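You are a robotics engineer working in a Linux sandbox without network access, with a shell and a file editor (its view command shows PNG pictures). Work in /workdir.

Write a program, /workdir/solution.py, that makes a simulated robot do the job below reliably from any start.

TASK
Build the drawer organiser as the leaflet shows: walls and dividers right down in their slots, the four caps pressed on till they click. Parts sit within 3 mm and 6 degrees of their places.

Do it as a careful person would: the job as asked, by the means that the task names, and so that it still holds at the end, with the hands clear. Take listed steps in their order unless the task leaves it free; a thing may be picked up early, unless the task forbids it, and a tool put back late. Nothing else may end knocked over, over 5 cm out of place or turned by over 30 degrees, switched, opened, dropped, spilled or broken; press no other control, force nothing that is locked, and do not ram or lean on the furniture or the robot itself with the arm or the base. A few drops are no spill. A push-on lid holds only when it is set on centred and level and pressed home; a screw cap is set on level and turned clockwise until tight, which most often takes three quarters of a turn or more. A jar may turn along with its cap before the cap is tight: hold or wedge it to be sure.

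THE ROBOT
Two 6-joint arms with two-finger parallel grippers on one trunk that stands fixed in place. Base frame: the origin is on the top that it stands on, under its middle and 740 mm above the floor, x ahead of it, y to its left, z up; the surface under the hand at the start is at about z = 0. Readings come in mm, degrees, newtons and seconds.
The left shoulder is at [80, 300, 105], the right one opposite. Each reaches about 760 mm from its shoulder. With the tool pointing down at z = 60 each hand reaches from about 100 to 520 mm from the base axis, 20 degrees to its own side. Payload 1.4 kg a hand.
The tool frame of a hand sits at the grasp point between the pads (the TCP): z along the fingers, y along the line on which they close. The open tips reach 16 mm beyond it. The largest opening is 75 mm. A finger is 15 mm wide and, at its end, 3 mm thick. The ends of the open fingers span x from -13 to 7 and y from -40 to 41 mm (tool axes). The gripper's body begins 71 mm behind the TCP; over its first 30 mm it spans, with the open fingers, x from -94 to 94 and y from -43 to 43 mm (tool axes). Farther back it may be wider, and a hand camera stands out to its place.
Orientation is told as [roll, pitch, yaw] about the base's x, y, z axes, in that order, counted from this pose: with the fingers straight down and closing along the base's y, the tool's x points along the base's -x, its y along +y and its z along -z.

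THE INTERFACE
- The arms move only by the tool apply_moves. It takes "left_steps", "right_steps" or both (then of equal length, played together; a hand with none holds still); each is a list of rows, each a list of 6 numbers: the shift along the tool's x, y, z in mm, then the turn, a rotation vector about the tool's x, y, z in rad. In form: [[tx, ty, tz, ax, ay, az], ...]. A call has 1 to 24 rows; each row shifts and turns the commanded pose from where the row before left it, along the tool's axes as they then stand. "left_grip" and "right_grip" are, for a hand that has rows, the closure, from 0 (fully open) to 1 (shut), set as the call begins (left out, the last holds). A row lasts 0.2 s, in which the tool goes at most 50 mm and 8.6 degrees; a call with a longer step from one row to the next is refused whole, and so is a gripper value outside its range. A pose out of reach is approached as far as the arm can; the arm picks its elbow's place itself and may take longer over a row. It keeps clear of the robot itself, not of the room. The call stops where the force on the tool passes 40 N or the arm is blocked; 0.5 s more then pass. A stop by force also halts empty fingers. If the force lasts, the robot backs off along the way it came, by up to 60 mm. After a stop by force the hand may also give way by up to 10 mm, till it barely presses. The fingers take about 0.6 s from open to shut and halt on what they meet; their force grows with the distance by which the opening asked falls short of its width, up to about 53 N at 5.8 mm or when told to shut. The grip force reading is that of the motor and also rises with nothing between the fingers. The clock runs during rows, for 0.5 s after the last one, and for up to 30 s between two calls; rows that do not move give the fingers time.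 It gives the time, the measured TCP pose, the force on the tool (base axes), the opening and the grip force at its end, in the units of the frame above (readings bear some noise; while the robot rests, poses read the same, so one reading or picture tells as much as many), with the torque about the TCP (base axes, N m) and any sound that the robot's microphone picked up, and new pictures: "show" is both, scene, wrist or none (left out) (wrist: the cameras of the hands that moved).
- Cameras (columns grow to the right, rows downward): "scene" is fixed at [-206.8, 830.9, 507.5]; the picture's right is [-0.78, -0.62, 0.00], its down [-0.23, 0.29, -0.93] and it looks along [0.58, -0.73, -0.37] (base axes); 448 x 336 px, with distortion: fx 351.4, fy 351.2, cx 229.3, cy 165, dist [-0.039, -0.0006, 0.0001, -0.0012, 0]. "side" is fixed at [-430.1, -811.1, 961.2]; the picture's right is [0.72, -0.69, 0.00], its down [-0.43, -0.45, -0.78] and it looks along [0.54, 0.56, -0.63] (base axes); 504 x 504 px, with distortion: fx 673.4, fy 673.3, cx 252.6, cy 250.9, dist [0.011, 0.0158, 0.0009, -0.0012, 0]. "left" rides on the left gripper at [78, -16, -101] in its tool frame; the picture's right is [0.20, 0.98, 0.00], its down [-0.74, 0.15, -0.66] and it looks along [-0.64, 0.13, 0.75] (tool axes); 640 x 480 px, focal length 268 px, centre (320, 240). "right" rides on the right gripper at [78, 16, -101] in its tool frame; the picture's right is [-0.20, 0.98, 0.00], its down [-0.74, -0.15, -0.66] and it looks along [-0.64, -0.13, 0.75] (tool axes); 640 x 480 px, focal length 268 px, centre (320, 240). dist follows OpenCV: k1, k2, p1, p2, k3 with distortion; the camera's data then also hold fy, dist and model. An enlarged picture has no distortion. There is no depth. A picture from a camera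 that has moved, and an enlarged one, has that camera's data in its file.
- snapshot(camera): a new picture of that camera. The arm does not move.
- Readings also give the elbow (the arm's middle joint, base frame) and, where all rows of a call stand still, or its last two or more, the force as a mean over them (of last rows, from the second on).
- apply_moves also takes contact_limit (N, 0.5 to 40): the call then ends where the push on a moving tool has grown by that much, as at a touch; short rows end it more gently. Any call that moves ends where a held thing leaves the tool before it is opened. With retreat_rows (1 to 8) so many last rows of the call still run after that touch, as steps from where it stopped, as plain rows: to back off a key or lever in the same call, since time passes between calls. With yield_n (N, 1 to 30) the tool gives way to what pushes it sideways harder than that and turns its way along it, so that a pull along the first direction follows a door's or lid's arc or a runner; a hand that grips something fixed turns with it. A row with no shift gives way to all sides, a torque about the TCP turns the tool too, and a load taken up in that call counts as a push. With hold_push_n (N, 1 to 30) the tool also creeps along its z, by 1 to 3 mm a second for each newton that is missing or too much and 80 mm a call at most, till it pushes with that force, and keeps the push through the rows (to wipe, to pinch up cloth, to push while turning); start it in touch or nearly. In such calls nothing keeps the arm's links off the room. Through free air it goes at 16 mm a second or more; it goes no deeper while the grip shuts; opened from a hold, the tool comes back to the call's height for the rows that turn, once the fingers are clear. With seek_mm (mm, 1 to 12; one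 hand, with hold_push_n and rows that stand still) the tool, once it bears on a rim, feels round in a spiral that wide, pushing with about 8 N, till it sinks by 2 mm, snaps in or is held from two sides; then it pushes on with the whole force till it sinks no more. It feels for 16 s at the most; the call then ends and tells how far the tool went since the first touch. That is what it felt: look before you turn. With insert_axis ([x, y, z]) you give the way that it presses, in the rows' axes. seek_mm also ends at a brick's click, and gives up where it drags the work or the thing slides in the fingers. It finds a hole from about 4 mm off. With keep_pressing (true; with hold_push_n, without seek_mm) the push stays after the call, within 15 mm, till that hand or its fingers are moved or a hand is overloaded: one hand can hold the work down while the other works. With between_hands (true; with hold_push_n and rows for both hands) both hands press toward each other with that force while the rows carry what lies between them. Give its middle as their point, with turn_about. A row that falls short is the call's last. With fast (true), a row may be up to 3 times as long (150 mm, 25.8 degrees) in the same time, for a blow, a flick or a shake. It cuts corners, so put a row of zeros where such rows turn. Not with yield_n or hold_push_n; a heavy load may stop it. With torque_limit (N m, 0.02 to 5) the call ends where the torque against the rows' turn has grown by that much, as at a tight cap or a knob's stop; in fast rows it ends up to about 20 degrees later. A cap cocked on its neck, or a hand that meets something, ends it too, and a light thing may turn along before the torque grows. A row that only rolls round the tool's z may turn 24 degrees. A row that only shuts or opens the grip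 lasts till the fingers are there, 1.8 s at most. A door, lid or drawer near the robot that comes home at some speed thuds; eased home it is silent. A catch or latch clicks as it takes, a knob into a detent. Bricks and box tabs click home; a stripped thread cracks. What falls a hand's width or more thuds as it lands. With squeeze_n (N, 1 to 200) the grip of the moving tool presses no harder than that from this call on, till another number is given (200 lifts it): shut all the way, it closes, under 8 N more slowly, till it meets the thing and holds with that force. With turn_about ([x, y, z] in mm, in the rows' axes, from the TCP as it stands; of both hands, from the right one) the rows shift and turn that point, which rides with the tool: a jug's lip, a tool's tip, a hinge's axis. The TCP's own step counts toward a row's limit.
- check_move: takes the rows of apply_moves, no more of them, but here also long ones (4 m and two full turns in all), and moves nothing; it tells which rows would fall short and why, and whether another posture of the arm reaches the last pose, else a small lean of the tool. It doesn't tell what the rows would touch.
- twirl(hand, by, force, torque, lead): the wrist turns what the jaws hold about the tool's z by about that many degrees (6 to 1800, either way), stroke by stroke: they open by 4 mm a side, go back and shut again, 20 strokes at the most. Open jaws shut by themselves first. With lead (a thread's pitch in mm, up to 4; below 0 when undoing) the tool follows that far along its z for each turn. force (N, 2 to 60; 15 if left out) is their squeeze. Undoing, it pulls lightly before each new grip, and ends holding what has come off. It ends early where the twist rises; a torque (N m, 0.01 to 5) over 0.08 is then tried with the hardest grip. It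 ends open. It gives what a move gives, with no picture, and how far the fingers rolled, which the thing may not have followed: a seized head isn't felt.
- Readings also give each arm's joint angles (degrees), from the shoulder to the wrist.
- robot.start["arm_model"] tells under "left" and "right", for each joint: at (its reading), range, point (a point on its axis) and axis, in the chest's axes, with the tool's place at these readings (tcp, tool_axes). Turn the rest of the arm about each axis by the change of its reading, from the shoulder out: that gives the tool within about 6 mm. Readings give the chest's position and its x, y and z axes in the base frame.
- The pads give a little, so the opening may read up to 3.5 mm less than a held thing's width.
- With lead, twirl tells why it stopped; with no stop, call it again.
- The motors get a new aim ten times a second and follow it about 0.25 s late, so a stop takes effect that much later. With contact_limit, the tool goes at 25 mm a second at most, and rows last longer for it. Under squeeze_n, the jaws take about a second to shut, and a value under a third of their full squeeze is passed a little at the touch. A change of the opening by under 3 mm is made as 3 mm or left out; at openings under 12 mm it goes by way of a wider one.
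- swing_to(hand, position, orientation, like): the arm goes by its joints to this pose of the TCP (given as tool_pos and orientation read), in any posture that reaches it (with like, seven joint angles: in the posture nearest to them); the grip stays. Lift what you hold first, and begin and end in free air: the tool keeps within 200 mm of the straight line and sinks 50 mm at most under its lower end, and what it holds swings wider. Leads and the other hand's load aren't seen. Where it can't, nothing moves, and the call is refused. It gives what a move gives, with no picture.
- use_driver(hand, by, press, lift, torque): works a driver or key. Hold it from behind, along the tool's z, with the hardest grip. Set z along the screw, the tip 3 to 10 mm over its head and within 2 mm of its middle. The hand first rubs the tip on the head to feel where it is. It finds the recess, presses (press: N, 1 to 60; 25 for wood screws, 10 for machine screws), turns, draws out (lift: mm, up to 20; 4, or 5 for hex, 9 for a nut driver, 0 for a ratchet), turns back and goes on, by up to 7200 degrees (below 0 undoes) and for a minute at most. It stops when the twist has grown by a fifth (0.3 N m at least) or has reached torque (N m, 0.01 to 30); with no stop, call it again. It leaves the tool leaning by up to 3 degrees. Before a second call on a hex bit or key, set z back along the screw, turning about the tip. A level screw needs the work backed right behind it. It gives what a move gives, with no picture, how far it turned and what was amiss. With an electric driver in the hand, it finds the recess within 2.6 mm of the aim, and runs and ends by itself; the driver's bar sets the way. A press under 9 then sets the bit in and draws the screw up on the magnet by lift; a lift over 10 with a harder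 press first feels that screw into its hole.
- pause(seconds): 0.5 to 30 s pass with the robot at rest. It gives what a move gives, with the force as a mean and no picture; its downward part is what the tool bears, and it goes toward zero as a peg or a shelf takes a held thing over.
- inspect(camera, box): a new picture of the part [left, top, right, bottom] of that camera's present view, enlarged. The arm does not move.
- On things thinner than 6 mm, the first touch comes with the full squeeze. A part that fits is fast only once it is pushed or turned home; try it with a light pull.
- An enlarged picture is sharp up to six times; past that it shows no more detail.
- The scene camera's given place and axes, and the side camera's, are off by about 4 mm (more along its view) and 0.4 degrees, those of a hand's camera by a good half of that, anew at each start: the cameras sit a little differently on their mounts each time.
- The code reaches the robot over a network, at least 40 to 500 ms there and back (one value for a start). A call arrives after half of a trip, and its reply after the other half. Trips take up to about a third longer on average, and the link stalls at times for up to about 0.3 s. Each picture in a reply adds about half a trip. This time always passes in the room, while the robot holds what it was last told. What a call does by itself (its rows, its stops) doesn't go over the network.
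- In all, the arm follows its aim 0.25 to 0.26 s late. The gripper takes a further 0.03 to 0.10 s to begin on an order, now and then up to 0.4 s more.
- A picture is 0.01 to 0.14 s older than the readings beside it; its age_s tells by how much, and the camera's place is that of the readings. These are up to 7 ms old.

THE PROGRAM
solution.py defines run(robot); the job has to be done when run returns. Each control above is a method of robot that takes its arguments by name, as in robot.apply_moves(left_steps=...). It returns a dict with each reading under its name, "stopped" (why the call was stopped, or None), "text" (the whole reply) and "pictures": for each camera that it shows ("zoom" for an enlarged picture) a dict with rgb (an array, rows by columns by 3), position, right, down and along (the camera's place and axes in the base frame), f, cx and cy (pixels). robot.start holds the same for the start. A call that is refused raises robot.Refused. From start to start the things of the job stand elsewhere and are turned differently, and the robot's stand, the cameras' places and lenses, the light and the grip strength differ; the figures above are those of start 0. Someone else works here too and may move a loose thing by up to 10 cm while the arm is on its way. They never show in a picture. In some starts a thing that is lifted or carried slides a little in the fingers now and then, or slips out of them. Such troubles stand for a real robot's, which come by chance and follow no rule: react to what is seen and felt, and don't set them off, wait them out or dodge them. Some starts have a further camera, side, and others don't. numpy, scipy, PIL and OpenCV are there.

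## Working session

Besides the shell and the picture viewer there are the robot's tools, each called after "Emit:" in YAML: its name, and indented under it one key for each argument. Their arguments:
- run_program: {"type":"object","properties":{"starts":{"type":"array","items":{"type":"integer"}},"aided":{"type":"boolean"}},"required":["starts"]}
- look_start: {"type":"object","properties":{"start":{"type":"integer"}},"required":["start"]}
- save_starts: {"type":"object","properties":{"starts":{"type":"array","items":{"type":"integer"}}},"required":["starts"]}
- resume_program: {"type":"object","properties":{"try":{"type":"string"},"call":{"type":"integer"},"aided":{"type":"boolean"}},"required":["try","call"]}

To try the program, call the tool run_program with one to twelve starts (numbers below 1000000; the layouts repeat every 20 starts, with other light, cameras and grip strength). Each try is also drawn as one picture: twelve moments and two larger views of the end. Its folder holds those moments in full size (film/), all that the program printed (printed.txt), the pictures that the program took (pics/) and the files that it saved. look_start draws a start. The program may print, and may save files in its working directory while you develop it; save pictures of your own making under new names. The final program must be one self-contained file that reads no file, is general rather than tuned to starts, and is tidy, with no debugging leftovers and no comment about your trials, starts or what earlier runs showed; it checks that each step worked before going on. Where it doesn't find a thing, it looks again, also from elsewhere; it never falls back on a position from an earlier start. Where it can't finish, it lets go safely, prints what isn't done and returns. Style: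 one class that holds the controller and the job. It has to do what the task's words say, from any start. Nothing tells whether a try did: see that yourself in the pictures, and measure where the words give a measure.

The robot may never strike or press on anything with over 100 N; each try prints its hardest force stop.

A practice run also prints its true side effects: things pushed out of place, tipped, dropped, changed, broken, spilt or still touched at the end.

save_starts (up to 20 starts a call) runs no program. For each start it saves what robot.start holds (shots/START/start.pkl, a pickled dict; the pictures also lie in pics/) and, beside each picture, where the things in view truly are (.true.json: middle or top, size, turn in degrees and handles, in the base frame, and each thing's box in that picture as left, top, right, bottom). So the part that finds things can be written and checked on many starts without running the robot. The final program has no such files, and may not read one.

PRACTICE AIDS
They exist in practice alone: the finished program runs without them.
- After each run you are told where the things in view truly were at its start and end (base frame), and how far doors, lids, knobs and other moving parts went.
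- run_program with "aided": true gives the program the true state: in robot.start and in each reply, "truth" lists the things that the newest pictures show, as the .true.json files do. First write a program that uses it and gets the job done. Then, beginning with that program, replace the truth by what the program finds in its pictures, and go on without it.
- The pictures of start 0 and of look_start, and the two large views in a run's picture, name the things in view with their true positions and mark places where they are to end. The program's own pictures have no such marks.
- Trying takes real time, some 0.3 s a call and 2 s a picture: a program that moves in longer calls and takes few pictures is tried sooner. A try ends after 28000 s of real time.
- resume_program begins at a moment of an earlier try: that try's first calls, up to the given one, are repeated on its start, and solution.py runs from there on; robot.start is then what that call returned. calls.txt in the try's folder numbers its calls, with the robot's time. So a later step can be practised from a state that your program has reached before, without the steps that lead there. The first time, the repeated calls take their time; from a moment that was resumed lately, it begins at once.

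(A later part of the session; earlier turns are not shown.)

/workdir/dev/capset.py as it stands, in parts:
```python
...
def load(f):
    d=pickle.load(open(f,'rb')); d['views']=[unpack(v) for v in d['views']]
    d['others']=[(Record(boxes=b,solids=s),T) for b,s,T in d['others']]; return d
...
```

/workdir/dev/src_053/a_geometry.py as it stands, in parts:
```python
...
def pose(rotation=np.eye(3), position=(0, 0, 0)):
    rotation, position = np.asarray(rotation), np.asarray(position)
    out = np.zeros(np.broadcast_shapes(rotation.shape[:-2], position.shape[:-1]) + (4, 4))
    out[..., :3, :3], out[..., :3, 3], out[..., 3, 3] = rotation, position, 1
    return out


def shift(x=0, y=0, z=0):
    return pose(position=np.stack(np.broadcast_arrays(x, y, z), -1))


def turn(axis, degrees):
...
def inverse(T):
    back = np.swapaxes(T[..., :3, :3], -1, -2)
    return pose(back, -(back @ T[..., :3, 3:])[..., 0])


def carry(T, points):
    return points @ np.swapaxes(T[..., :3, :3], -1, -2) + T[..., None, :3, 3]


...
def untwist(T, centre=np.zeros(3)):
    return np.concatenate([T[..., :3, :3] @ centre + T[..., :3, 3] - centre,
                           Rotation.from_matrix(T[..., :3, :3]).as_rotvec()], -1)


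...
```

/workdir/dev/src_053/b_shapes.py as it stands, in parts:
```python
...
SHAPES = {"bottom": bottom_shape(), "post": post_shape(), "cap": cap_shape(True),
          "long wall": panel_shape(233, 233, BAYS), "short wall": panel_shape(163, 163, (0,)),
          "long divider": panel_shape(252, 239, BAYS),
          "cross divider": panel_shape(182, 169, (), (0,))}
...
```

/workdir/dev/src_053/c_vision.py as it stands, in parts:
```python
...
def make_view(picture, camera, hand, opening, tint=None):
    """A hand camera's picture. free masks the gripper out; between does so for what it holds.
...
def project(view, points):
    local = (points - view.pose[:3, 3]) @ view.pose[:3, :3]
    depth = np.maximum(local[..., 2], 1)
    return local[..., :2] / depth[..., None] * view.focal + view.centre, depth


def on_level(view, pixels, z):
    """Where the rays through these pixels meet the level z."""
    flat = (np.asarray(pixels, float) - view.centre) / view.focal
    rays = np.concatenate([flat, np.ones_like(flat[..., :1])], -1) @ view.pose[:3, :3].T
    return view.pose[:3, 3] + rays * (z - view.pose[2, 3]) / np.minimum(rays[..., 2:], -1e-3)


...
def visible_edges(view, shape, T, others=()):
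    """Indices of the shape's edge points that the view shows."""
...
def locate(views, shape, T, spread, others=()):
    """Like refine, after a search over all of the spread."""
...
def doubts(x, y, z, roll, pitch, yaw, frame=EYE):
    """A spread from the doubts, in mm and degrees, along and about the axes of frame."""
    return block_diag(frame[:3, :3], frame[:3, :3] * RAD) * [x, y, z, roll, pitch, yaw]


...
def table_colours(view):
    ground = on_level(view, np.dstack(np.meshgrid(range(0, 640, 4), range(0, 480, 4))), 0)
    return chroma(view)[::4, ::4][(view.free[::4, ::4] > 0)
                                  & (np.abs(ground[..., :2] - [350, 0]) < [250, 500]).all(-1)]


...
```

View /workdir/dev/mont.png

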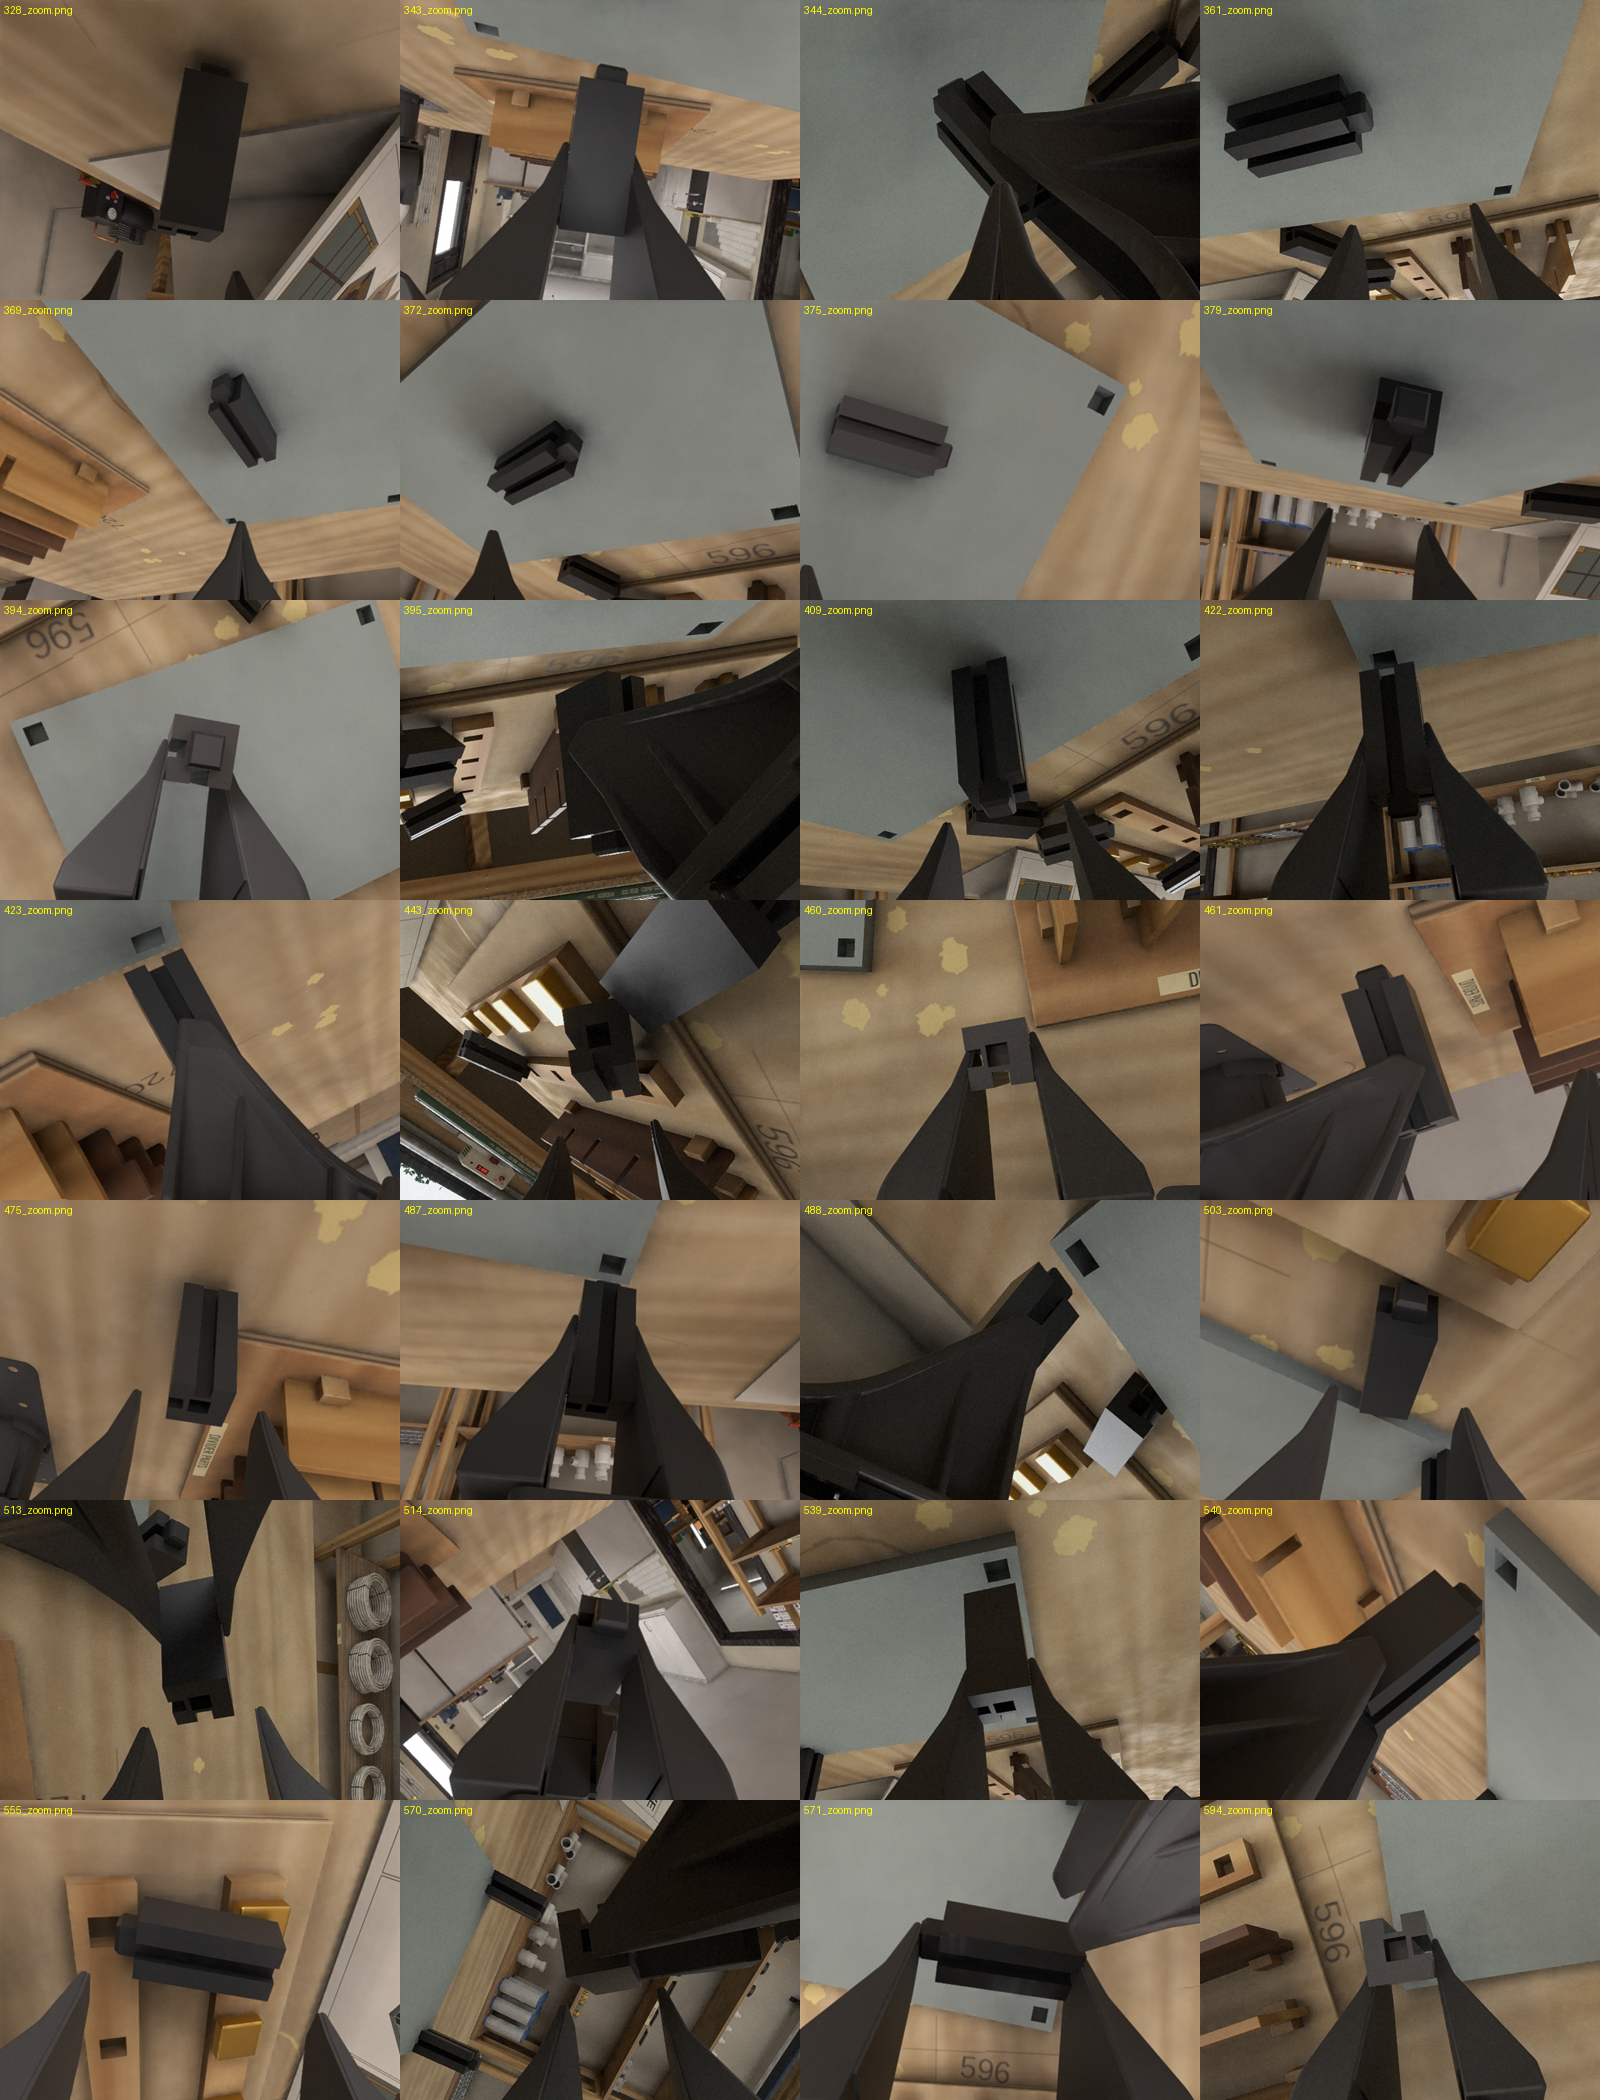

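```bash
cd /workdir/dev; cat src/c_vision.py; sed -n 95,199p src/b_shapes.py
```

```text
# ---------------------------------------------------------------------------------------------
# Matching shapes to pictures

FINGER_HULL = np.array([(x, thickness * outer, z) for outer in (0, 1) for x, z, thickness in (
    (5.5, 16, 3), (-7, 16, 3), (6.5, -10, 8), (-31, -10, 8), (-45, -25, 13), (6.5, -52, 24),
    (-70, -52, 24), (6.5, -68, 27))])


def make_view(picture, camera, hand, opening, tint=None):
    """A hand camera's picture. free masks the gripper out; between does so for what it holds.
    tint is the table's chroma in this camera."""
    image = cv2.GaussianBlur(np.float32(picture["rgb"]), (0, 0), .8)
    view = Record(image=image, focal=picture["f"], pose=CAMERA[hand], hand=hand, tint=tint,
                  distances=None, gold=None,
                  centre=np.array([picture["cx"], picture["cy"]]) - .5,
                  free=np.zeros(image.shape[:2], np.uint8))
    zoom = view.focal / 268
    view.free[2:-2, 2:-2] = 1
    near, far = (project(view, (FINGER_HULL + [0, opening / 2, 0]) * [1, side * SIDE[hand], 1])[0]
                 for side in (-1, 1))
    body = np.array(square(225, 100, 0, 0, 200))[:, :2] * zoom + view.centre
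    for outline in (body, near, far):
        view.between = view.free.copy()
        hull = cv2.convexHull(np.int32(outline))
        cv2.fillPoly(view.free, [hull], 0)
        cv2.polylines(view.free, [hull], True, 0, int(4 + 6 * zoom))
    view.pose = camera
    return view


def mask_out(view, spheres, limit):
    """Masks the spheres that are nearer than limit."""
    pixels, depths = project(view, spheres[:, :3])
    for pixel, depth, radius in zip(pixels, depths, spheres[:, 3]):
        if 1.5 * radius < depth < limit and norm(pixel - view.centre) < 3 * view.focal:
            for mask in (view.free, view.between):
                cv2.circle(mask, np.int32(pixel).tolist(), int((radius + 1) * view.focal / depth), 0, -1)


def of_held(view):
    return Record(**{**vars(view), "free": view.between, "distances": None, "gold": None})


def project(view, points):
    local = (points - view.pose[:3, 3]) @ view.pose[:3, :3]
    depth = np.maximum(local[..., 2], 1)
    return local[..., :2] / depth[..., None] * view.focal + view.centre, depth


def on_level(view, pixels, z):
    """Where the rays through these pixels meet the level z."""
    flat = (np.asarray(pixels, float) - view.centre) / view.focal
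    rays = np.concatenate([flat, np.ones_like(flat[..., :1])], -1) @ view.pose[:3, :3].T
    return view.pose[:3, 3] + rays * (z - view.pose[2, 3]) / np.minimum(rays[..., 2:], -1e-3)


def pixel_index(view, columns, rows):
    height, width = view.free.shape
    return (np.clip(rows + .5, 0, height - 1).astype(np.int32) * width
            + np.clip(columns + .5, 0, width - 1).astype(np.int32))


def look_up(view, layer, points):
    pixels = project(view, points)[0]
    return layer.ravel()[pixel_index(view, pixels[..., 0], pixels[..., 1])]


def edge_distances(view):
    """For eight directions, each pixel's distance to the next edge that runs that way."""
    if view.distances is None:
        dx, dy = (cv2.Sobel(view.image, cv2.CV_32F, *order) / 8 for order in ((1, 0), (0, 1)))
        xx, xy, yy = (cv2.GaussianBlur((a * b).sum(2), (0, 0), .7)
                      for a, b in ((dx, dx), (dx, dy), (dy, dy)))
        across, size = np.arctan2(2 * xy, xx - yy) / 2, np.hypot(2 * xy, xx - yy) ** .5
        crest = cv2.Canny(np.int16(100 * size * np.cos(across)), np.int16(100 * size * np.sin(across)),
                          1, 1, L2gradient=True) > 0
        contrast = size / (view.image.mean(2) + 30)
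        crest &= (contrast > max(.015, 2.5 * np.median(contrast))) & (view.free > 0)
        way = across / np.pi * 8 + 4
        view.distances = np.stack([np.uint8(np.minimum(255, 4 * cv2.distanceTransform(
            np.uint8(~(crest & (np.abs((way - k + 4) % 8 - 4) < 1))), cv2.DIST_L2, 3)))
            for k in range(8)]).ravel()
    return view.distances


def support(views, shape, poses, slack):
    """For each pose, the share of the shape's edges that lie within about slack mm of an edge."""
    points, directions, shows = sight_table(shape)
    hits = count = 0
    for view in views:
        local = np.float32(inverse(view.pose) @ poses)
        eye = inverse(local)[:, :3, 3] - shape.middle
        seen = shows[(eye @ COMPASS.T).argmax(1)]
        which = np.nonzero(seen)[0]
        x, y, z = ((local[:, k, :3] @ points.T + local[:, k, 3:])[seen] for k in range(3))
        dx, dy, dz = ((local[:, k, :3] @ directions.T)[seen] for k in range(3))
        z = np.maximum(z, 1)
        x, y, focal = x / z, y / z, float(view.focal)
        way = np.rint(np.arctan2(dy - y * dz, dx - x * dz) * (8 / np.pi)).astype(np.int32) & 7
        index = pixel_index(view, x * focal + float(view.centre[0]), y * focal + float(view.centre[1]))
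        miss = edge_distances(view)[way * view.free.size + index] / np.maximum(5, 4 * slack * focal / z)
        free = view.free.ravel()[index]
        hits = hits + np.bincount(which, free / (1 + miss * miss), len(poses))
        count = count + np.bincount(which, .15 + .85 * free, len(poses))
    return hits / count


def climb(score, poses, middle, spread, slack, keep=12, brood=60, rounds=6):
    """Improves the best poses by random steps that shrink; returns them, best first."""
    random = np.random.default_rng(0)
    poses = poses[np.argsort(-score(poses, slack))[:keep]]
    for shrink in .62 ** np.arange(rounds):
        steps = random.normal(size=(len(poses), brood, spread.shape[1])) @ spread.T * shrink
        steps[:, 0] = 0
        centres = pose(position=carry(poses, middle[None]))
        trials = (centres @ twist(steps.reshape(-1, 6)).reshape(-1, brood, 4, 4)
                  @ inverse(centres) @ poses[:, None])
        scores = score(trials.reshape(-1, 4, 4), slack * shrink).reshape(-1, brood)
        poses, scores = trials[np.arange(len(poses)), scores.argmax(1)], scores.max(1)
    order = np.argsort(-scores)
    return poses[order], scores[order]


def visible_edges(view, shape, T, others=()):
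    """Indices of the shape's edge points that the view shows."""
    points = carry(T, shape.points)
    index = np.flatnonzero(look_up(view, view.free, points))
    eye = view.pose[None, :3, 3]
    index = index[in_sight(shape, index, carry(inverse(T), eye))]
    for other, where in others:
        back = inverse(where)
        index = index[~blocked(carry(back, eye), carry(back, points[index]), other.boxes)]
    return index


def edge_offsets(view, pixels, normals, reach):
    """Looks along each normal for edges; returns their offsets and how clear they are."""
    steps = np.arange(-reach - 2, reach + 3)
    along = np.c_[normals[:, 1], -normals[:, 0]][:, None, None] * np.arange(-2, 3)[:, None]
    grid = np.float32(pixels[:, None, None] + steps[:, None, None] * normals[:, None, None] + along)
    patch = cv2.remap(view.image, grid.reshape(len(pixels), -1, 2), None, cv2.INTER_LINEAR,
                      borderMode=cv2.BORDER_REPLICATE).reshape(len(pixels), -1, 5, 3)
    profile = patch.mean(2)
    slope = norm(profile[:, 2:] - profile[:, :-2]) / 2
    before, here, after = slope[:, :-2], slope[:, 1:-1], slope[:, 2:]
    peak = np.clip((before - after) / (2 * np.minimum(before - 2 * here + after, -1e-6)), -.5, .5)
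    slant = norm(patch[:, 2:-2, 4] - patch[:, 2:-2, 0]) / 4
    contrast = np.maximum(here - 1.5 * slant, 0) / (profile[:, 2:-2].mean(2) + 30)
    clear = contrast ** 2 / (contrast ** 2 + .02 ** 2)
    return steps[2:-2] + peak, np.where((here > before) & (here >= after), clear, 0)


def refine(views, shape, T, spread, others=(), reaches=(6, 4, 3, 2, 2)):
    """Fits the pose to the edges; spread's columns are the expected twists about its middle."""
    start, middle = T, middle_of(shape, T)
    state = np.zeros(spread.shape[1])
    shown = [(view, visible_edges(view, shape, T, others)) for view in views]
    for reach in reaches:
        information, pull, hits, count = np.zeros((6, 6)), np.zeros(6), 0, 0
        for view, index in shown:
            if len(index) < 3:
                continue
            points = carry(T, shape.points[index])
            pixels, depth = project(view, points)
            along = project(view, points + .1 * shape.directions[index] @ T[:3, :3].T)[0] - pixels
            normals = np.c_[-along[:, 1], along[:, 0]] / (norm(along)[:, None] + 1e-9)
            offsets, weights = edge_offsets(view, pixels, normals, reach)
            near = 1 / (1 + (offsets / (.35 * reach)) ** 2)
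            best = np.arange(len(index)), (weights * near).argmax(1)
            offsets, weights, near = offsets[best], weights[best], near[best]
            planes = np.c_[normals * view.focal, -(normals * (pixels - view.centre)).sum(1)]
            rows = planes @ view.pose[:3, :3].T / depth[:, None]
            rows = np.c_[rows, np.cross(points - middle - spread[:3] @ state, rows)]
            # The points of one edge share an error of about 0.1 mm.
            trust, owners = weights * near ** 2, shape.owners[index]
            trust /= 1 + np.bincount(owners, trust)[owners] * (.1 * view.focal / depth) ** 2
            information += rows.T @ (rows * trust[:, None])
            pull += rows.T @ (trust * offsets)
            hits += (weights * (np.abs(offsets) < 1.2)).sum()
            count += len(index)
        state += np.linalg.solve(spread.T @ information @ spread + np.eye(len(state)),
                                 spread.T @ pull - state)
        T = twist(spread @ state, middle) @ start
    return Record(pose=T, quality=hits / max(count, 1), count=count, information=information)


def locate(views, shape, T, spread, others=()):
    """Like refine, after a search over all of the spread."""
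    middle = middle_of(shape, T)
    size = norm(norm(spread[:3])) + .6 * shape.radius * norm(norm(spread[3:]))
    steps = np.random.default_rng(0).normal(size=(int(np.clip(300 * size, 300, 4000)), spread.shape[1]))
    poses, _ = climb(lambda poses, slack: support(views, shape, poses, slack),
                     twist(steps @ spread.T, middle) @ T, shape.middle, spread / 2, size / 4,
                     rounds=5 if size < 6 else 8)
    fits = [refine(views, shape, start, spread, others) for start in (T, poses[0])]
    return max(fits, key=lambda fit: fit.quality)


def doubts(x, y, z, roll, pitch, yaw, frame=EYE):
    """A spread from the doubts, in mm and degrees, along and about the axes of frame."""
    return block_diag(frame[:3, :3], frame[:3, :3] * RAD) * [x, y, z, roll, pitch, yaw]


def chroma(view):
    """Log brightness, blueness and greenness."""
    red, green, blue = np.moveaxis(np.log(view.image + 8), 2, 0)
    return np.dstack([green, blue - red, 2 * green - red - blue])


def table_colours(view):
    ground = on_level(view, np.dstack(np.meshgrid(range(0, 640, 4), range(0, 480, 4))), 0)
    return chroma(view)[::4, ::4][(view.free[::4, ::4] > 0)
                                  & (np.abs(ground[..., :2] - [350, 0]) < [250, 500]).all(-1)]


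def goldness(view):
    _, blue, green = np.moveaxis(chroma(view) - view.tint, 2, 0)
    gold = np.float32(np.clip((green - blue / 2 - .15) / .45, 0, 1))
    return cv2.morphologyEx(gold, cv2.MORPH_CLOSE, cv2.getStructuringElement(cv2.MORPH_ELLIPSE, (7, 7)))


def showing(view, kind):
    """The view in which this kind is matched: caps are glossy, so only their colour is used."""
    if kind != "cap":
        return view
    if view.gold is None:
        view.gold = Record(**{**vars(view), "image": np.dstack([100 + 20 * goldness(view)] * 3),
                              "distances": None})
    view.gold.pose = view.pose
    return view.gold


def cover(views, layers, points, poses):
    """For each pose, the mean of the views' layers where the points fall."""
    points = carry(np.float32(poses), np.float32(points))
    return np.mean([look_up(view, layer, points).mean(-1) for view, layer in zip(views, layers)], 0)


def soften(view, mask, blur):
    """The mask as a smooth layer that is undecided where the view shows nothing."""
    return cv2.GaussianBlur(np.float32(np.where(view.free, mask, .5)), (0, 0), blur)

    """One shape from (shape, pose) pairs that are square to each other."""
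    edges = np.vstack([carry(T, shape.edges) for shape, T in pieces if not shape.normals.any()])
    boxes = np.vstack([np.sort(carry(T, shape.boxes), 1) for shape, T in pieces])
    solids = np.vstack([np.sort(carry(T, shape.solids), 1) for shape, T in pieces])
    return make_shape(edges, boxes, 4, solids)


def block_shape(*boxes):
    edges = [edge for (a, b, c), (d, e, f) in boxes for edge in loft(
        *(square((d - a) / 2, (e - b) / 2, z, (a + d) / 2, (b + e) / 2) for z in (c, f)))]
    return make_shape(edges, boxes, 5)


def rack_shape(half_width, front, back, rows, holders, strips=()):
    """A board with pairs of holders for rows of panels, and strips for posts and caps."""
    return block_shape([(-half_width, front, 0), (half_width, back, 9)],
                       *([(x - 8, y + side - 3.5, 9), (x + 8, y + side + 3.5, 21)]
                         for x in (-holders, holders) for y in rows for side in (-7, 7)),
                       *([(-112, y - 13, 9), (112, y + 13, 18)] for y in strips))


def middle_of(shape, T):
    return carry(T, shape.middle[None])[..., 0, :]


def corners_of(box):
    return np.array(list(product(*box.T)))


def blocked(origins, targets, boxes):
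    """Whether one of the boxes lies between each origin and its target."""
    way = targets - origins
    scale = 1 / np.where(np.abs(way) < 1e-9, 1e-9, way)[..., None, :]
    a = (boxes[:, 0] + .1 - origins[..., None, :]) * scale
    b = (boxes[:, 1] - .1 - origins[..., None, :]) * scale
    enter, leave = np.minimum(a, b).max(-1), np.maximum(a, b).min(-1)
    return ((enter < leave) & (enter < 1) & (leave > 0)).any(-1)


def in_sight(shape, index, eyes):
    """Whether these edge points show from the eyes, given in the shape's frame."""
    rays = shape.points[index] - eyes
    facing, along = ((rays * axis[index]).sum(-1) / norm(rays) for axis in (shape.normals, shape.directions))
    free = ~blocked(eyes, eyes + rays * (2 if shape.normals.any() else 1), shape.boxes)
    return (np.abs(along) < .97) & np.where(shape.ridges[index], facing < -.8 * np.abs(1 - along ** 2) ** .5,
                                            free & (np.abs(facing) < .21))


def sphere_points(count):
    z = 1 - (2 * np.arange(count) + 1) / count
    angle = np.arange(count) * np.pi * (3 - 5 ** .5)
    return np.c_[np.sqrt(1 - z * z) * np.cos(angle), np.sqrt(1 - z * z) * np.sin(angle), z]


COMPASS = sphere_points(300)


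def sight_table(shape):
    """A thinned set of the shape's edge points, and which of them show from each COMPASS way."""
    if shape.sight is None:
        pick = np.random.default_rng(0).permutation(len(shape.points))[:440 if shape.normals.any() else 240]
        eyes = shape.middle + COMPASS * max(250, 2 * shape.radius)
        shows = in_sight(shape, pick, eyes[:, None])
        shape.sight = np.float32(shape.points[pick]), np.float32(shape.directions[pick]), shows
    return shape.sight


BAYS = (-70.2, -16, 45.8)
SHAPES = {"bottom": bottom_shape(), "post": post_shape(), "cap": cap_shape(True),
          "long wall": panel_shape(233, 233, BAYS), "short wall": panel_shape(163, 163, (0,)),
          "long divider": panel_shape(252, 239, BAYS),
          "cross divider": panel_shape(182, 169, (), (0,))}
OUTLINES = {**SHAPES, "cap": cap_shape(False)}
PEG = make_shape(peg_edges(), SHAPES["cap"].boxes, 1)

# The two racks, each with the panels that it is loaded with.
RACKS = [(rack_shape(132, -78, 211, (-46, 0, 46), 102, (111, 176)),
          [(kind, shift(0, y, 9.3)) for kind, y in zip(2 * ["long wall"] + ["long divider"], (-46, 0, 46))]),
         (rack_shape(114, -119, 119, (-96, -48, 0, 48, 96), 57),
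          [(kind, shift(0, y, 9.3)) for kind, y in zip(2 * ["short wall"] + 3 * ["cross divider"],
                                                       (96, 48, 0, -48, -96))])]

# The leaflet's leaning face, and the stand as a whole; both from the middle of its foot.
SHEET = make_shape(loft([(x, y * .4695, y * .883) for x, y, _ in square(212.5, 152.5, 0, 0, 152.5)]),
                   [[(-212, 0, 0), (212, 1, 1)]], 8)
STAND = block_shape(*([(-215, y * .4695 - 3, 0), (215, 200, y * .883 + 10)] for y in range(0, 305, 12)))

# Each kind's places in the bottom's frame, and the turns that leave it as it is.
CORNERS = [shift(x, y, 12) @ turn("z", 180 + 90 * i) for i, (x, y, _) in enumerate(square(123, 88, 0))]
PLACES = {"post": CORNERS,
          "long wall": [shift(0, y, 12) for y in (-88, 88)],
          "short wall": [shift(x, 0, 12) @ turn("z", 90) for x in (-123, 123)],
          "long divider": [shift(0, 0, 12)],
          "cross divider": [shift(x, 0, 12) @ turn("z", 90) for x in BAYS],
          "cap": [shift(z=55) @ corner for corner in CORNERS]}
ALIKE = {kind: turn("z", np.arange(0, 360, step)) for kind, step in (
    ("post", 360), ("long wall", 360), ("short wall", 180), ("long divider", 360),
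    ("cross divider", 180), ("cap", 90))}
SMALL = ("post", "cap")
STEPS = (("post",), ("long wall", "short wall"), ("long divider",), ("cross divider",), ("cap",))

# The heights over its seat at which a part has to find a mouth, and its lowest points.
MOUTHS = {"post": (9,), "cap": (8,), **{kind: (55, 27.5) for kind in PLACES if kind not in SMALL}}
FEET = {kind: np.array([(0, 0, -MOUTHS[kind][0])] if kind in SMALL else
                       [(x, 0, 0) for x in SHAPES[kind].solids[0, :, 0]]) for kind in PLACES}
```

```bash
cd /workdir/dev && cat capset.py capre.py | cut -c1-240; ls ../runs/*/v*_examine.pkl | wc -l; ls ../runs/*/v*_hold.pkl | wc -l; ls ../runs/*/v*_hold.pkl | cut -d/ -f3 | cut -c1-3 | uniq -c; cat ../runs/054_start399/pics/369_zoom.json
```

```text
import glob, pickle, os, sys
os.environ['OMP_NUM_THREADS']='1'; os.environ['OPENBLAS_NUM_THREADS']='1'
exec(''.join(open(f).read() for f in sorted(glob.glob('/workdir/dev/src/*.py'))))
cv2.setNumThreads(1)
np.set_printoptions(precision=2,suppress=True,linewidth=190)
def say(*a): pass
def unpack(d):
    v=Record(**d); v.distances=v.gold=None
    v.image=np.float32(cv2.imdecode(d['image'],-1)); v.free=cv2.imdecode(d['free'],-1); v.between=cv2.imdecode(d['between'],-1)
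    return v
def load(f):
    d=pickle.load(open(f,'rb')); d['views']=[unpack(v) for v in d['views']]
    d['others']=[(Record(boxes=b,solids=s),T) for b,s,T in d['others']]; return d
if __name__=='__main__':
    out=[]
    for f in sorted(glob.glob('/workdir/runs/0[345]*/v*_*.pkl')):
        if not f.endswith(('examine.pkl','hold.pkl','sight.pkl')) or f.split('/')[3][:3]<'036': continue
        try: d=pickle.load(open(f,'rb'))
        except Exception as e: continue
        if d['kind']=='cap': out.append((f,len(d['views']),d['fit']))
    pickle.dump(out,open('capidx.pkl','wb'))
    import collections; print(collections.Counter((f.split('_')[-1],n) for f,n,_ in out))
exec(open('capset.py').read().split("if __name__")[0])
from multiprocessing import Pool
idx=pickle.load(open('capidx.pkl','rb')); lab=pickle.load(open('caplab.pkl','rb')); FLIP=ways_round(SHAPES['cap'],(0,))[1]; sh=SHAPES['cap']
def one(a):
    f,n,T=a; d=load(f)
    if f in lab and not lab[f]: T=T@FLIP
    try: fit=find_small(d['views'],'cap',middle_of(sh,d['prior']),d['others'],np.random.default_rng(0))
    except Exception as e: return f,f in lab,-1,-1,-1,-1,-1
    return f,f in lab,apart(sh,T@ALIKE['cap'],fit.pose).min(),apart(sh,T@FLIP@ALIKE['cap'],fit.pose).min(),fit.quality,fit.margin,fit.colour
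if __name__=='__main__':
    with Pool(2) as p: R=p.map(one,[a for a in idx if 'examine' in a[0]],4)
    pickle.dump(R,open('capre.pkl','wb'))
    L=[r for r in R if r[1]]; print(len(L),'labelled; apart',np.percentile([r[2] for r in L],[50,90,99,100]),'sure',np.mean([r[4]>.68 and r[5]>20 for r in L]))
    for r in R:
        if r[2]>3 and r[6]>.5 or r[2]<0: print(r[0][14:],r[1],np.array(r[2:]))
1570
2123
      4 034
     65 035
    172 036
    245 037
    229 038
    232 041
    185 043
    222 046
    246 047
    270 051
    253 053
{"position": [259.2, 116.8, 199.5], "right": [0.4716, 0.8715, -0.134], "down": [0.4048, -0.0789, 0.911], "along": [0.7834, -0.4839, -0.39], "f": 466.1, "cx": 384.3, "cy": 417.4, "age_s": 0.114}
```

```bash
cd /workdir/dev && sed -n 1,94p src/b_shapes.py; cat > postset.py <<'E'
exec(open('capset.py').read().split("if __name__")[0])
import collections
out=[]
for f in sorted(glob.glob('/workdir/runs/0[345]*/v*_*.pkl')):
    if not f.endswith(('examine.pkl','hold.pkl')) or f.split('/')[3][:3]<'036': continue
    try: d=pickle.load(open(f,'rb'))
    except Exception as e: continue
    if d['kind']=='post': out.append((f,len(d['views']),d['fit']))
pickle.dump(out,open('postidx.pkl','wb'))
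print(collections.Counter((f.split('_')[-1],n) for f,n,_ in out))
E
python3 postset.py; cat ../runs/0{36,37,38,41,43,46,47,51,53}_start*/say.txt | grep "^examine post" | awk '{for(i=1;i<=NF;i++){if($i=="q")q=$(i+1); if($i=="mg")m=$(i+1); if($i=="col")c=$(i+1)}; if(c>.5&&q>.68) print m}' | sort -n | awk '{a[NR]=$1} END{print NR, a[1],a[int(NR*.01)+1],a[int(NR*.03)],a[int(NR*.1)],a[int(NR*.25)],a[int(NR*.5)],a[NR]}'
```

```text
# ---------------------------------------------------------------------------------------------
# Shapes: edges to match in pictures, and boxes that hide things and must not be hit

def square(half_x, half_y, z, x=0, y=0):
    return [(x + a * half_x, y + b * half_y, z) for a, b in ((1, 1), (-1, 1), (-1, -1), (1, -1))]


def loft(*loops):
    """The edges of closed loops and of the bars that join each loop to the next."""
    rims = [(loop[i - 1], loop[i]) for loop in loops for i in range(len(loop))]
    return rims + [bar for a, b in zip(loops, loops[1:]) for bar in zip(a, b)]


def make_shape(edges, boxes, spacing, solids=None, normals=None, ridges=0):
    """solids are fewer boxes, for collisions. The edges of a rounded shape have normals and show
    only in its outline, but for the last few, the ridges, which show between two faces."""
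    points, directions, owners = [], [], []
    for index, (a, b) in enumerate(np.array(edges, float)):
        length = norm(b - a)
        if length > 2.5:
            count = max(2, round(length / spacing))
            points.append(a + np.outer((np.arange(count) + .75) / (count + .5), b - a))
            directions.append(np.tile((b - a) / length, (count, 1)))
            owners += [index] * count
    boxes = np.array(boxes, float)
    normals = np.zeros((len(edges), 3)) if normals is None else np.array(normals)
    low, high = boxes[:, 0].min(0), boxes[:, 1].max(0)
    return Record(edges=np.array(edges, float), points=np.vstack(points), boxes=boxes,
                  directions=np.vstack(directions), owners=np.array(owners), normals=normals[owners],
                  ridges=np.array(owners) >= len(edges) - ridges,
                  middle=(low + high) / 2, radius=norm(high - low) / 2, sight=None,
                  solids=boxes if solids is None else np.array(solids, float))


def bottom_shape():
    edges = loft(square(135, 100, 0), square(135, 100, 12))
    for x, y, _ in square(123, 88, 0):
        edges += loft(square(6.3, 6.3, 12, x, y)) * 2
    return make_shape(edges, [[(-135, -100, 0), (135, 100, 12)]], 4)


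def post_shape():
    """Grooves face +x and +y; z = 0 is the shoulder over the peg."""
    g = 3.3
    outline = [(-12, -12), (12, -12), (12, -g), (6, -g), (6, g), (12, g),
               (12, 12), (g, 12), (g, 6), (-g, 6), (-g, 12), (-12, 12)]
    edges = (loft(*([(x, y, z) for x, y in outline] for z in (0, 55))) + loft(square(4.2, 4.2, 55))
             + loft(square(6, 6, 0), square(6, 6, -7.5), square(4.5, 4.5, -9)))
    return make_shape(edges, [[(-12, -12, 0), (12, -g, 55)], [(-12, -12, 0), (-g, 12, 55)],
                              [(g, g, 0), (12, 12, 55)], [(-6, -6, -7.5), (6, 6, 55)],
                              [(-4.5, -4.5, -9), (4.5, 4.5, 0)]], 2.5,
                      [[(-12, -12, 0), (12, 12, 55)], [(-6, -6, -9), (6, 6, 0)]])


def peg_edges():
    return loft(square(4, 4, 0), square(4, 4, -6.5), square(3.1, 3.1, -8))


def cap_shape(ridges, r=1.4):
    edges = peg_edges()
    normals = [np.zeros(3)] * len(edges)
    core = np.array(loft(square(12 - r, 12 - r, r), square(12 - r, 12 - r, 9 - r)))
    for angle, (a, b) in product(np.radians([9, 33, 57, 81] + [45] * ridges), core):
        first, second = (np.sign(a - [0, 0, 4.5]) * np.eye(3))[a == b]
        normals.append(np.cos(angle) * first + np.sin(angle) * second)
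        edges.append((a + (r - .15) * normals[-1], b + (r - .15) * normals[-1]))
    return make_shape(edges, [[(-11.4, -11.4, .6), (11.4, 11.4, 8.4)], [(-4, -4, -6.5), (4, 4, 1)],
                              [(-3.1, -3.1, -8), (3.1, 3.1, 0)]], 3,
                      [[(-12, -12, 0), (12, 12, 9)], [(-4, -4, -8), (4, 4, 0)]], normals, 12 * ridges)


def panel_shape(length, foot, top_notches=(), low_notches=()):
    """A 6 mm board along x with eased edges; its lower half is foot long."""
    def notch(x, z, way):
        return [(x + a * way, z - b * way) for a, b in
                ((4.9, 0), (3.4, 1.5), (3.4, 27.5), (-3.4, 27.5), (-3.4, 1.5), (-4.9, 0))]

    def half(end, notches):
        stops = [-end, *(x + side for x in notches for side in (-3.4, 3.4)), end]
        return zip(stops[::2], stops[1::2])

    face, end = 2.88, [(foot / 2 - 1.5, 0), (foot / 2, 1.5)]
    end += [(foot / 2, 27.5), (length / 2, 27.5)] * (length > foot) + [(length / 2, 55)]
    outline = ([p for x in low_notches for p in notch(x, 0, -1)] + end
               + [p for x in top_notches[::-1] for p in notch(x, 55, 1)]
               + [(-x, z) for x, z in end[::-1]])
    boxes = ([[(a, -face, 0), (b, face, 28)] for a, b in half(foot / 2, low_notches)]
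             + [[(a, -face, 27.5), (b, face, 55)] for a, b in half(length / 2, top_notches)])
    return make_shape(loft(*([(x, y, z) for x, z in outline] for y in (-face, face))), boxes, 4,
                      [[(-length / 2, -3, 0), (length / 2, 3, 55)]])


def joined(pieces):
Counter({('examine.pkl', 3): 558, ('hold.pkl', 2): 454, ('hold.pkl', 1): 77})
393 4.34 17.57 24.99 41.25 53.94 66.55 126.06
```

```bash
cd /workdir/dev && cat > p399.py <<'E'
exec(open('capset.py').read().split("if __name__")[0])
import json
from PIL import Image
D='/workdir/runs/054_start399/pics/'
def mk(name,hand,opening=0):
    j=json.load(open(D+name+'.json')); j['rgb']=np.array(Image.open(D+name+'.png').convert('RGB'))
    R=np.array([j['right'],j['down'],j['along']]).T; u,_,w=np.linalg.svd(R)
    return make_view(j,pose(u@w,j['position']),hand,opening)
def ov(v,pieces,col=(0,255,0)):
    img=np.uint8(255*np.clip(v.image[...,::-1]/255.,0,1)**.55).copy()
    for sh,T in pieces:
        ix=visible_edges(v,sh,T)
        for u in project(v,carry(T,sh.points[ix]))[0]: cv2.circle(img,tuple(np.int32(u*8)),6,col,-1,cv2.LINE_AA,3)
    return img
if __name__=='__main__':
    tint={h:np.median(np.vstack([table_colours(mk(n,h)) for n in ns]),0) for h,ns in (('left',['008_left','012_left','016_left','020_left','023_left']),('right',['065_right','068_right','072_right','076_right','079_right']))}
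    B=shift(379,59)@turn('z',166); vs=[]
    for n in ('369_zoom','372_zoom','375_zoom'):
        v=mk(n,'left'); v.tint=tint['left']
        best=None
        for k in range(6):
            T=shift(*np.random.default_rng(k).normal(size=3)*6)@B
            f=locate([v],SHAPES['bottom'],T,doubts(10,10,10,2,2,2))
            if best is None or f.quality*f.count>best.quality*best.count: best=f
        print(n,best.quality,best.count,untwist(best.pose@inverse(B),B[:3,3]))
        v.pose=B@inverse(best.pose)@v.pose; vs.append(v)
    cv2.imwrite('m.png',np.hstack([ov(v,[(SHAPES['bottom'],B)]) for v in vs]))
    pickle.dump((vs,B,tint),open('p399.pkl','wb'))
    print([on_level(v,np.array([p]),24) for v,p in zip(vs,[(390,190),(215,260),(140,215)])])
E
python3 p399.py
```

```text
369_zoom 0.9430413 117 [ 21.81 -13.28   7.46  -0.06   0.05   0.1 ]
372_zoom 0.84321696 167 [ 19.45 -16.17   2.93  -0.06   0.     0.13]
375_zoom 0.9354697 84 [ 26.71 -11.67   1.11   0.01   0.03   0.12]
[array([[352.18,  44.96,  24.  ]]), array([[359.69,  43.16,  24.  ]]), array([[362.76,  44.75,  24.  ]])]
```

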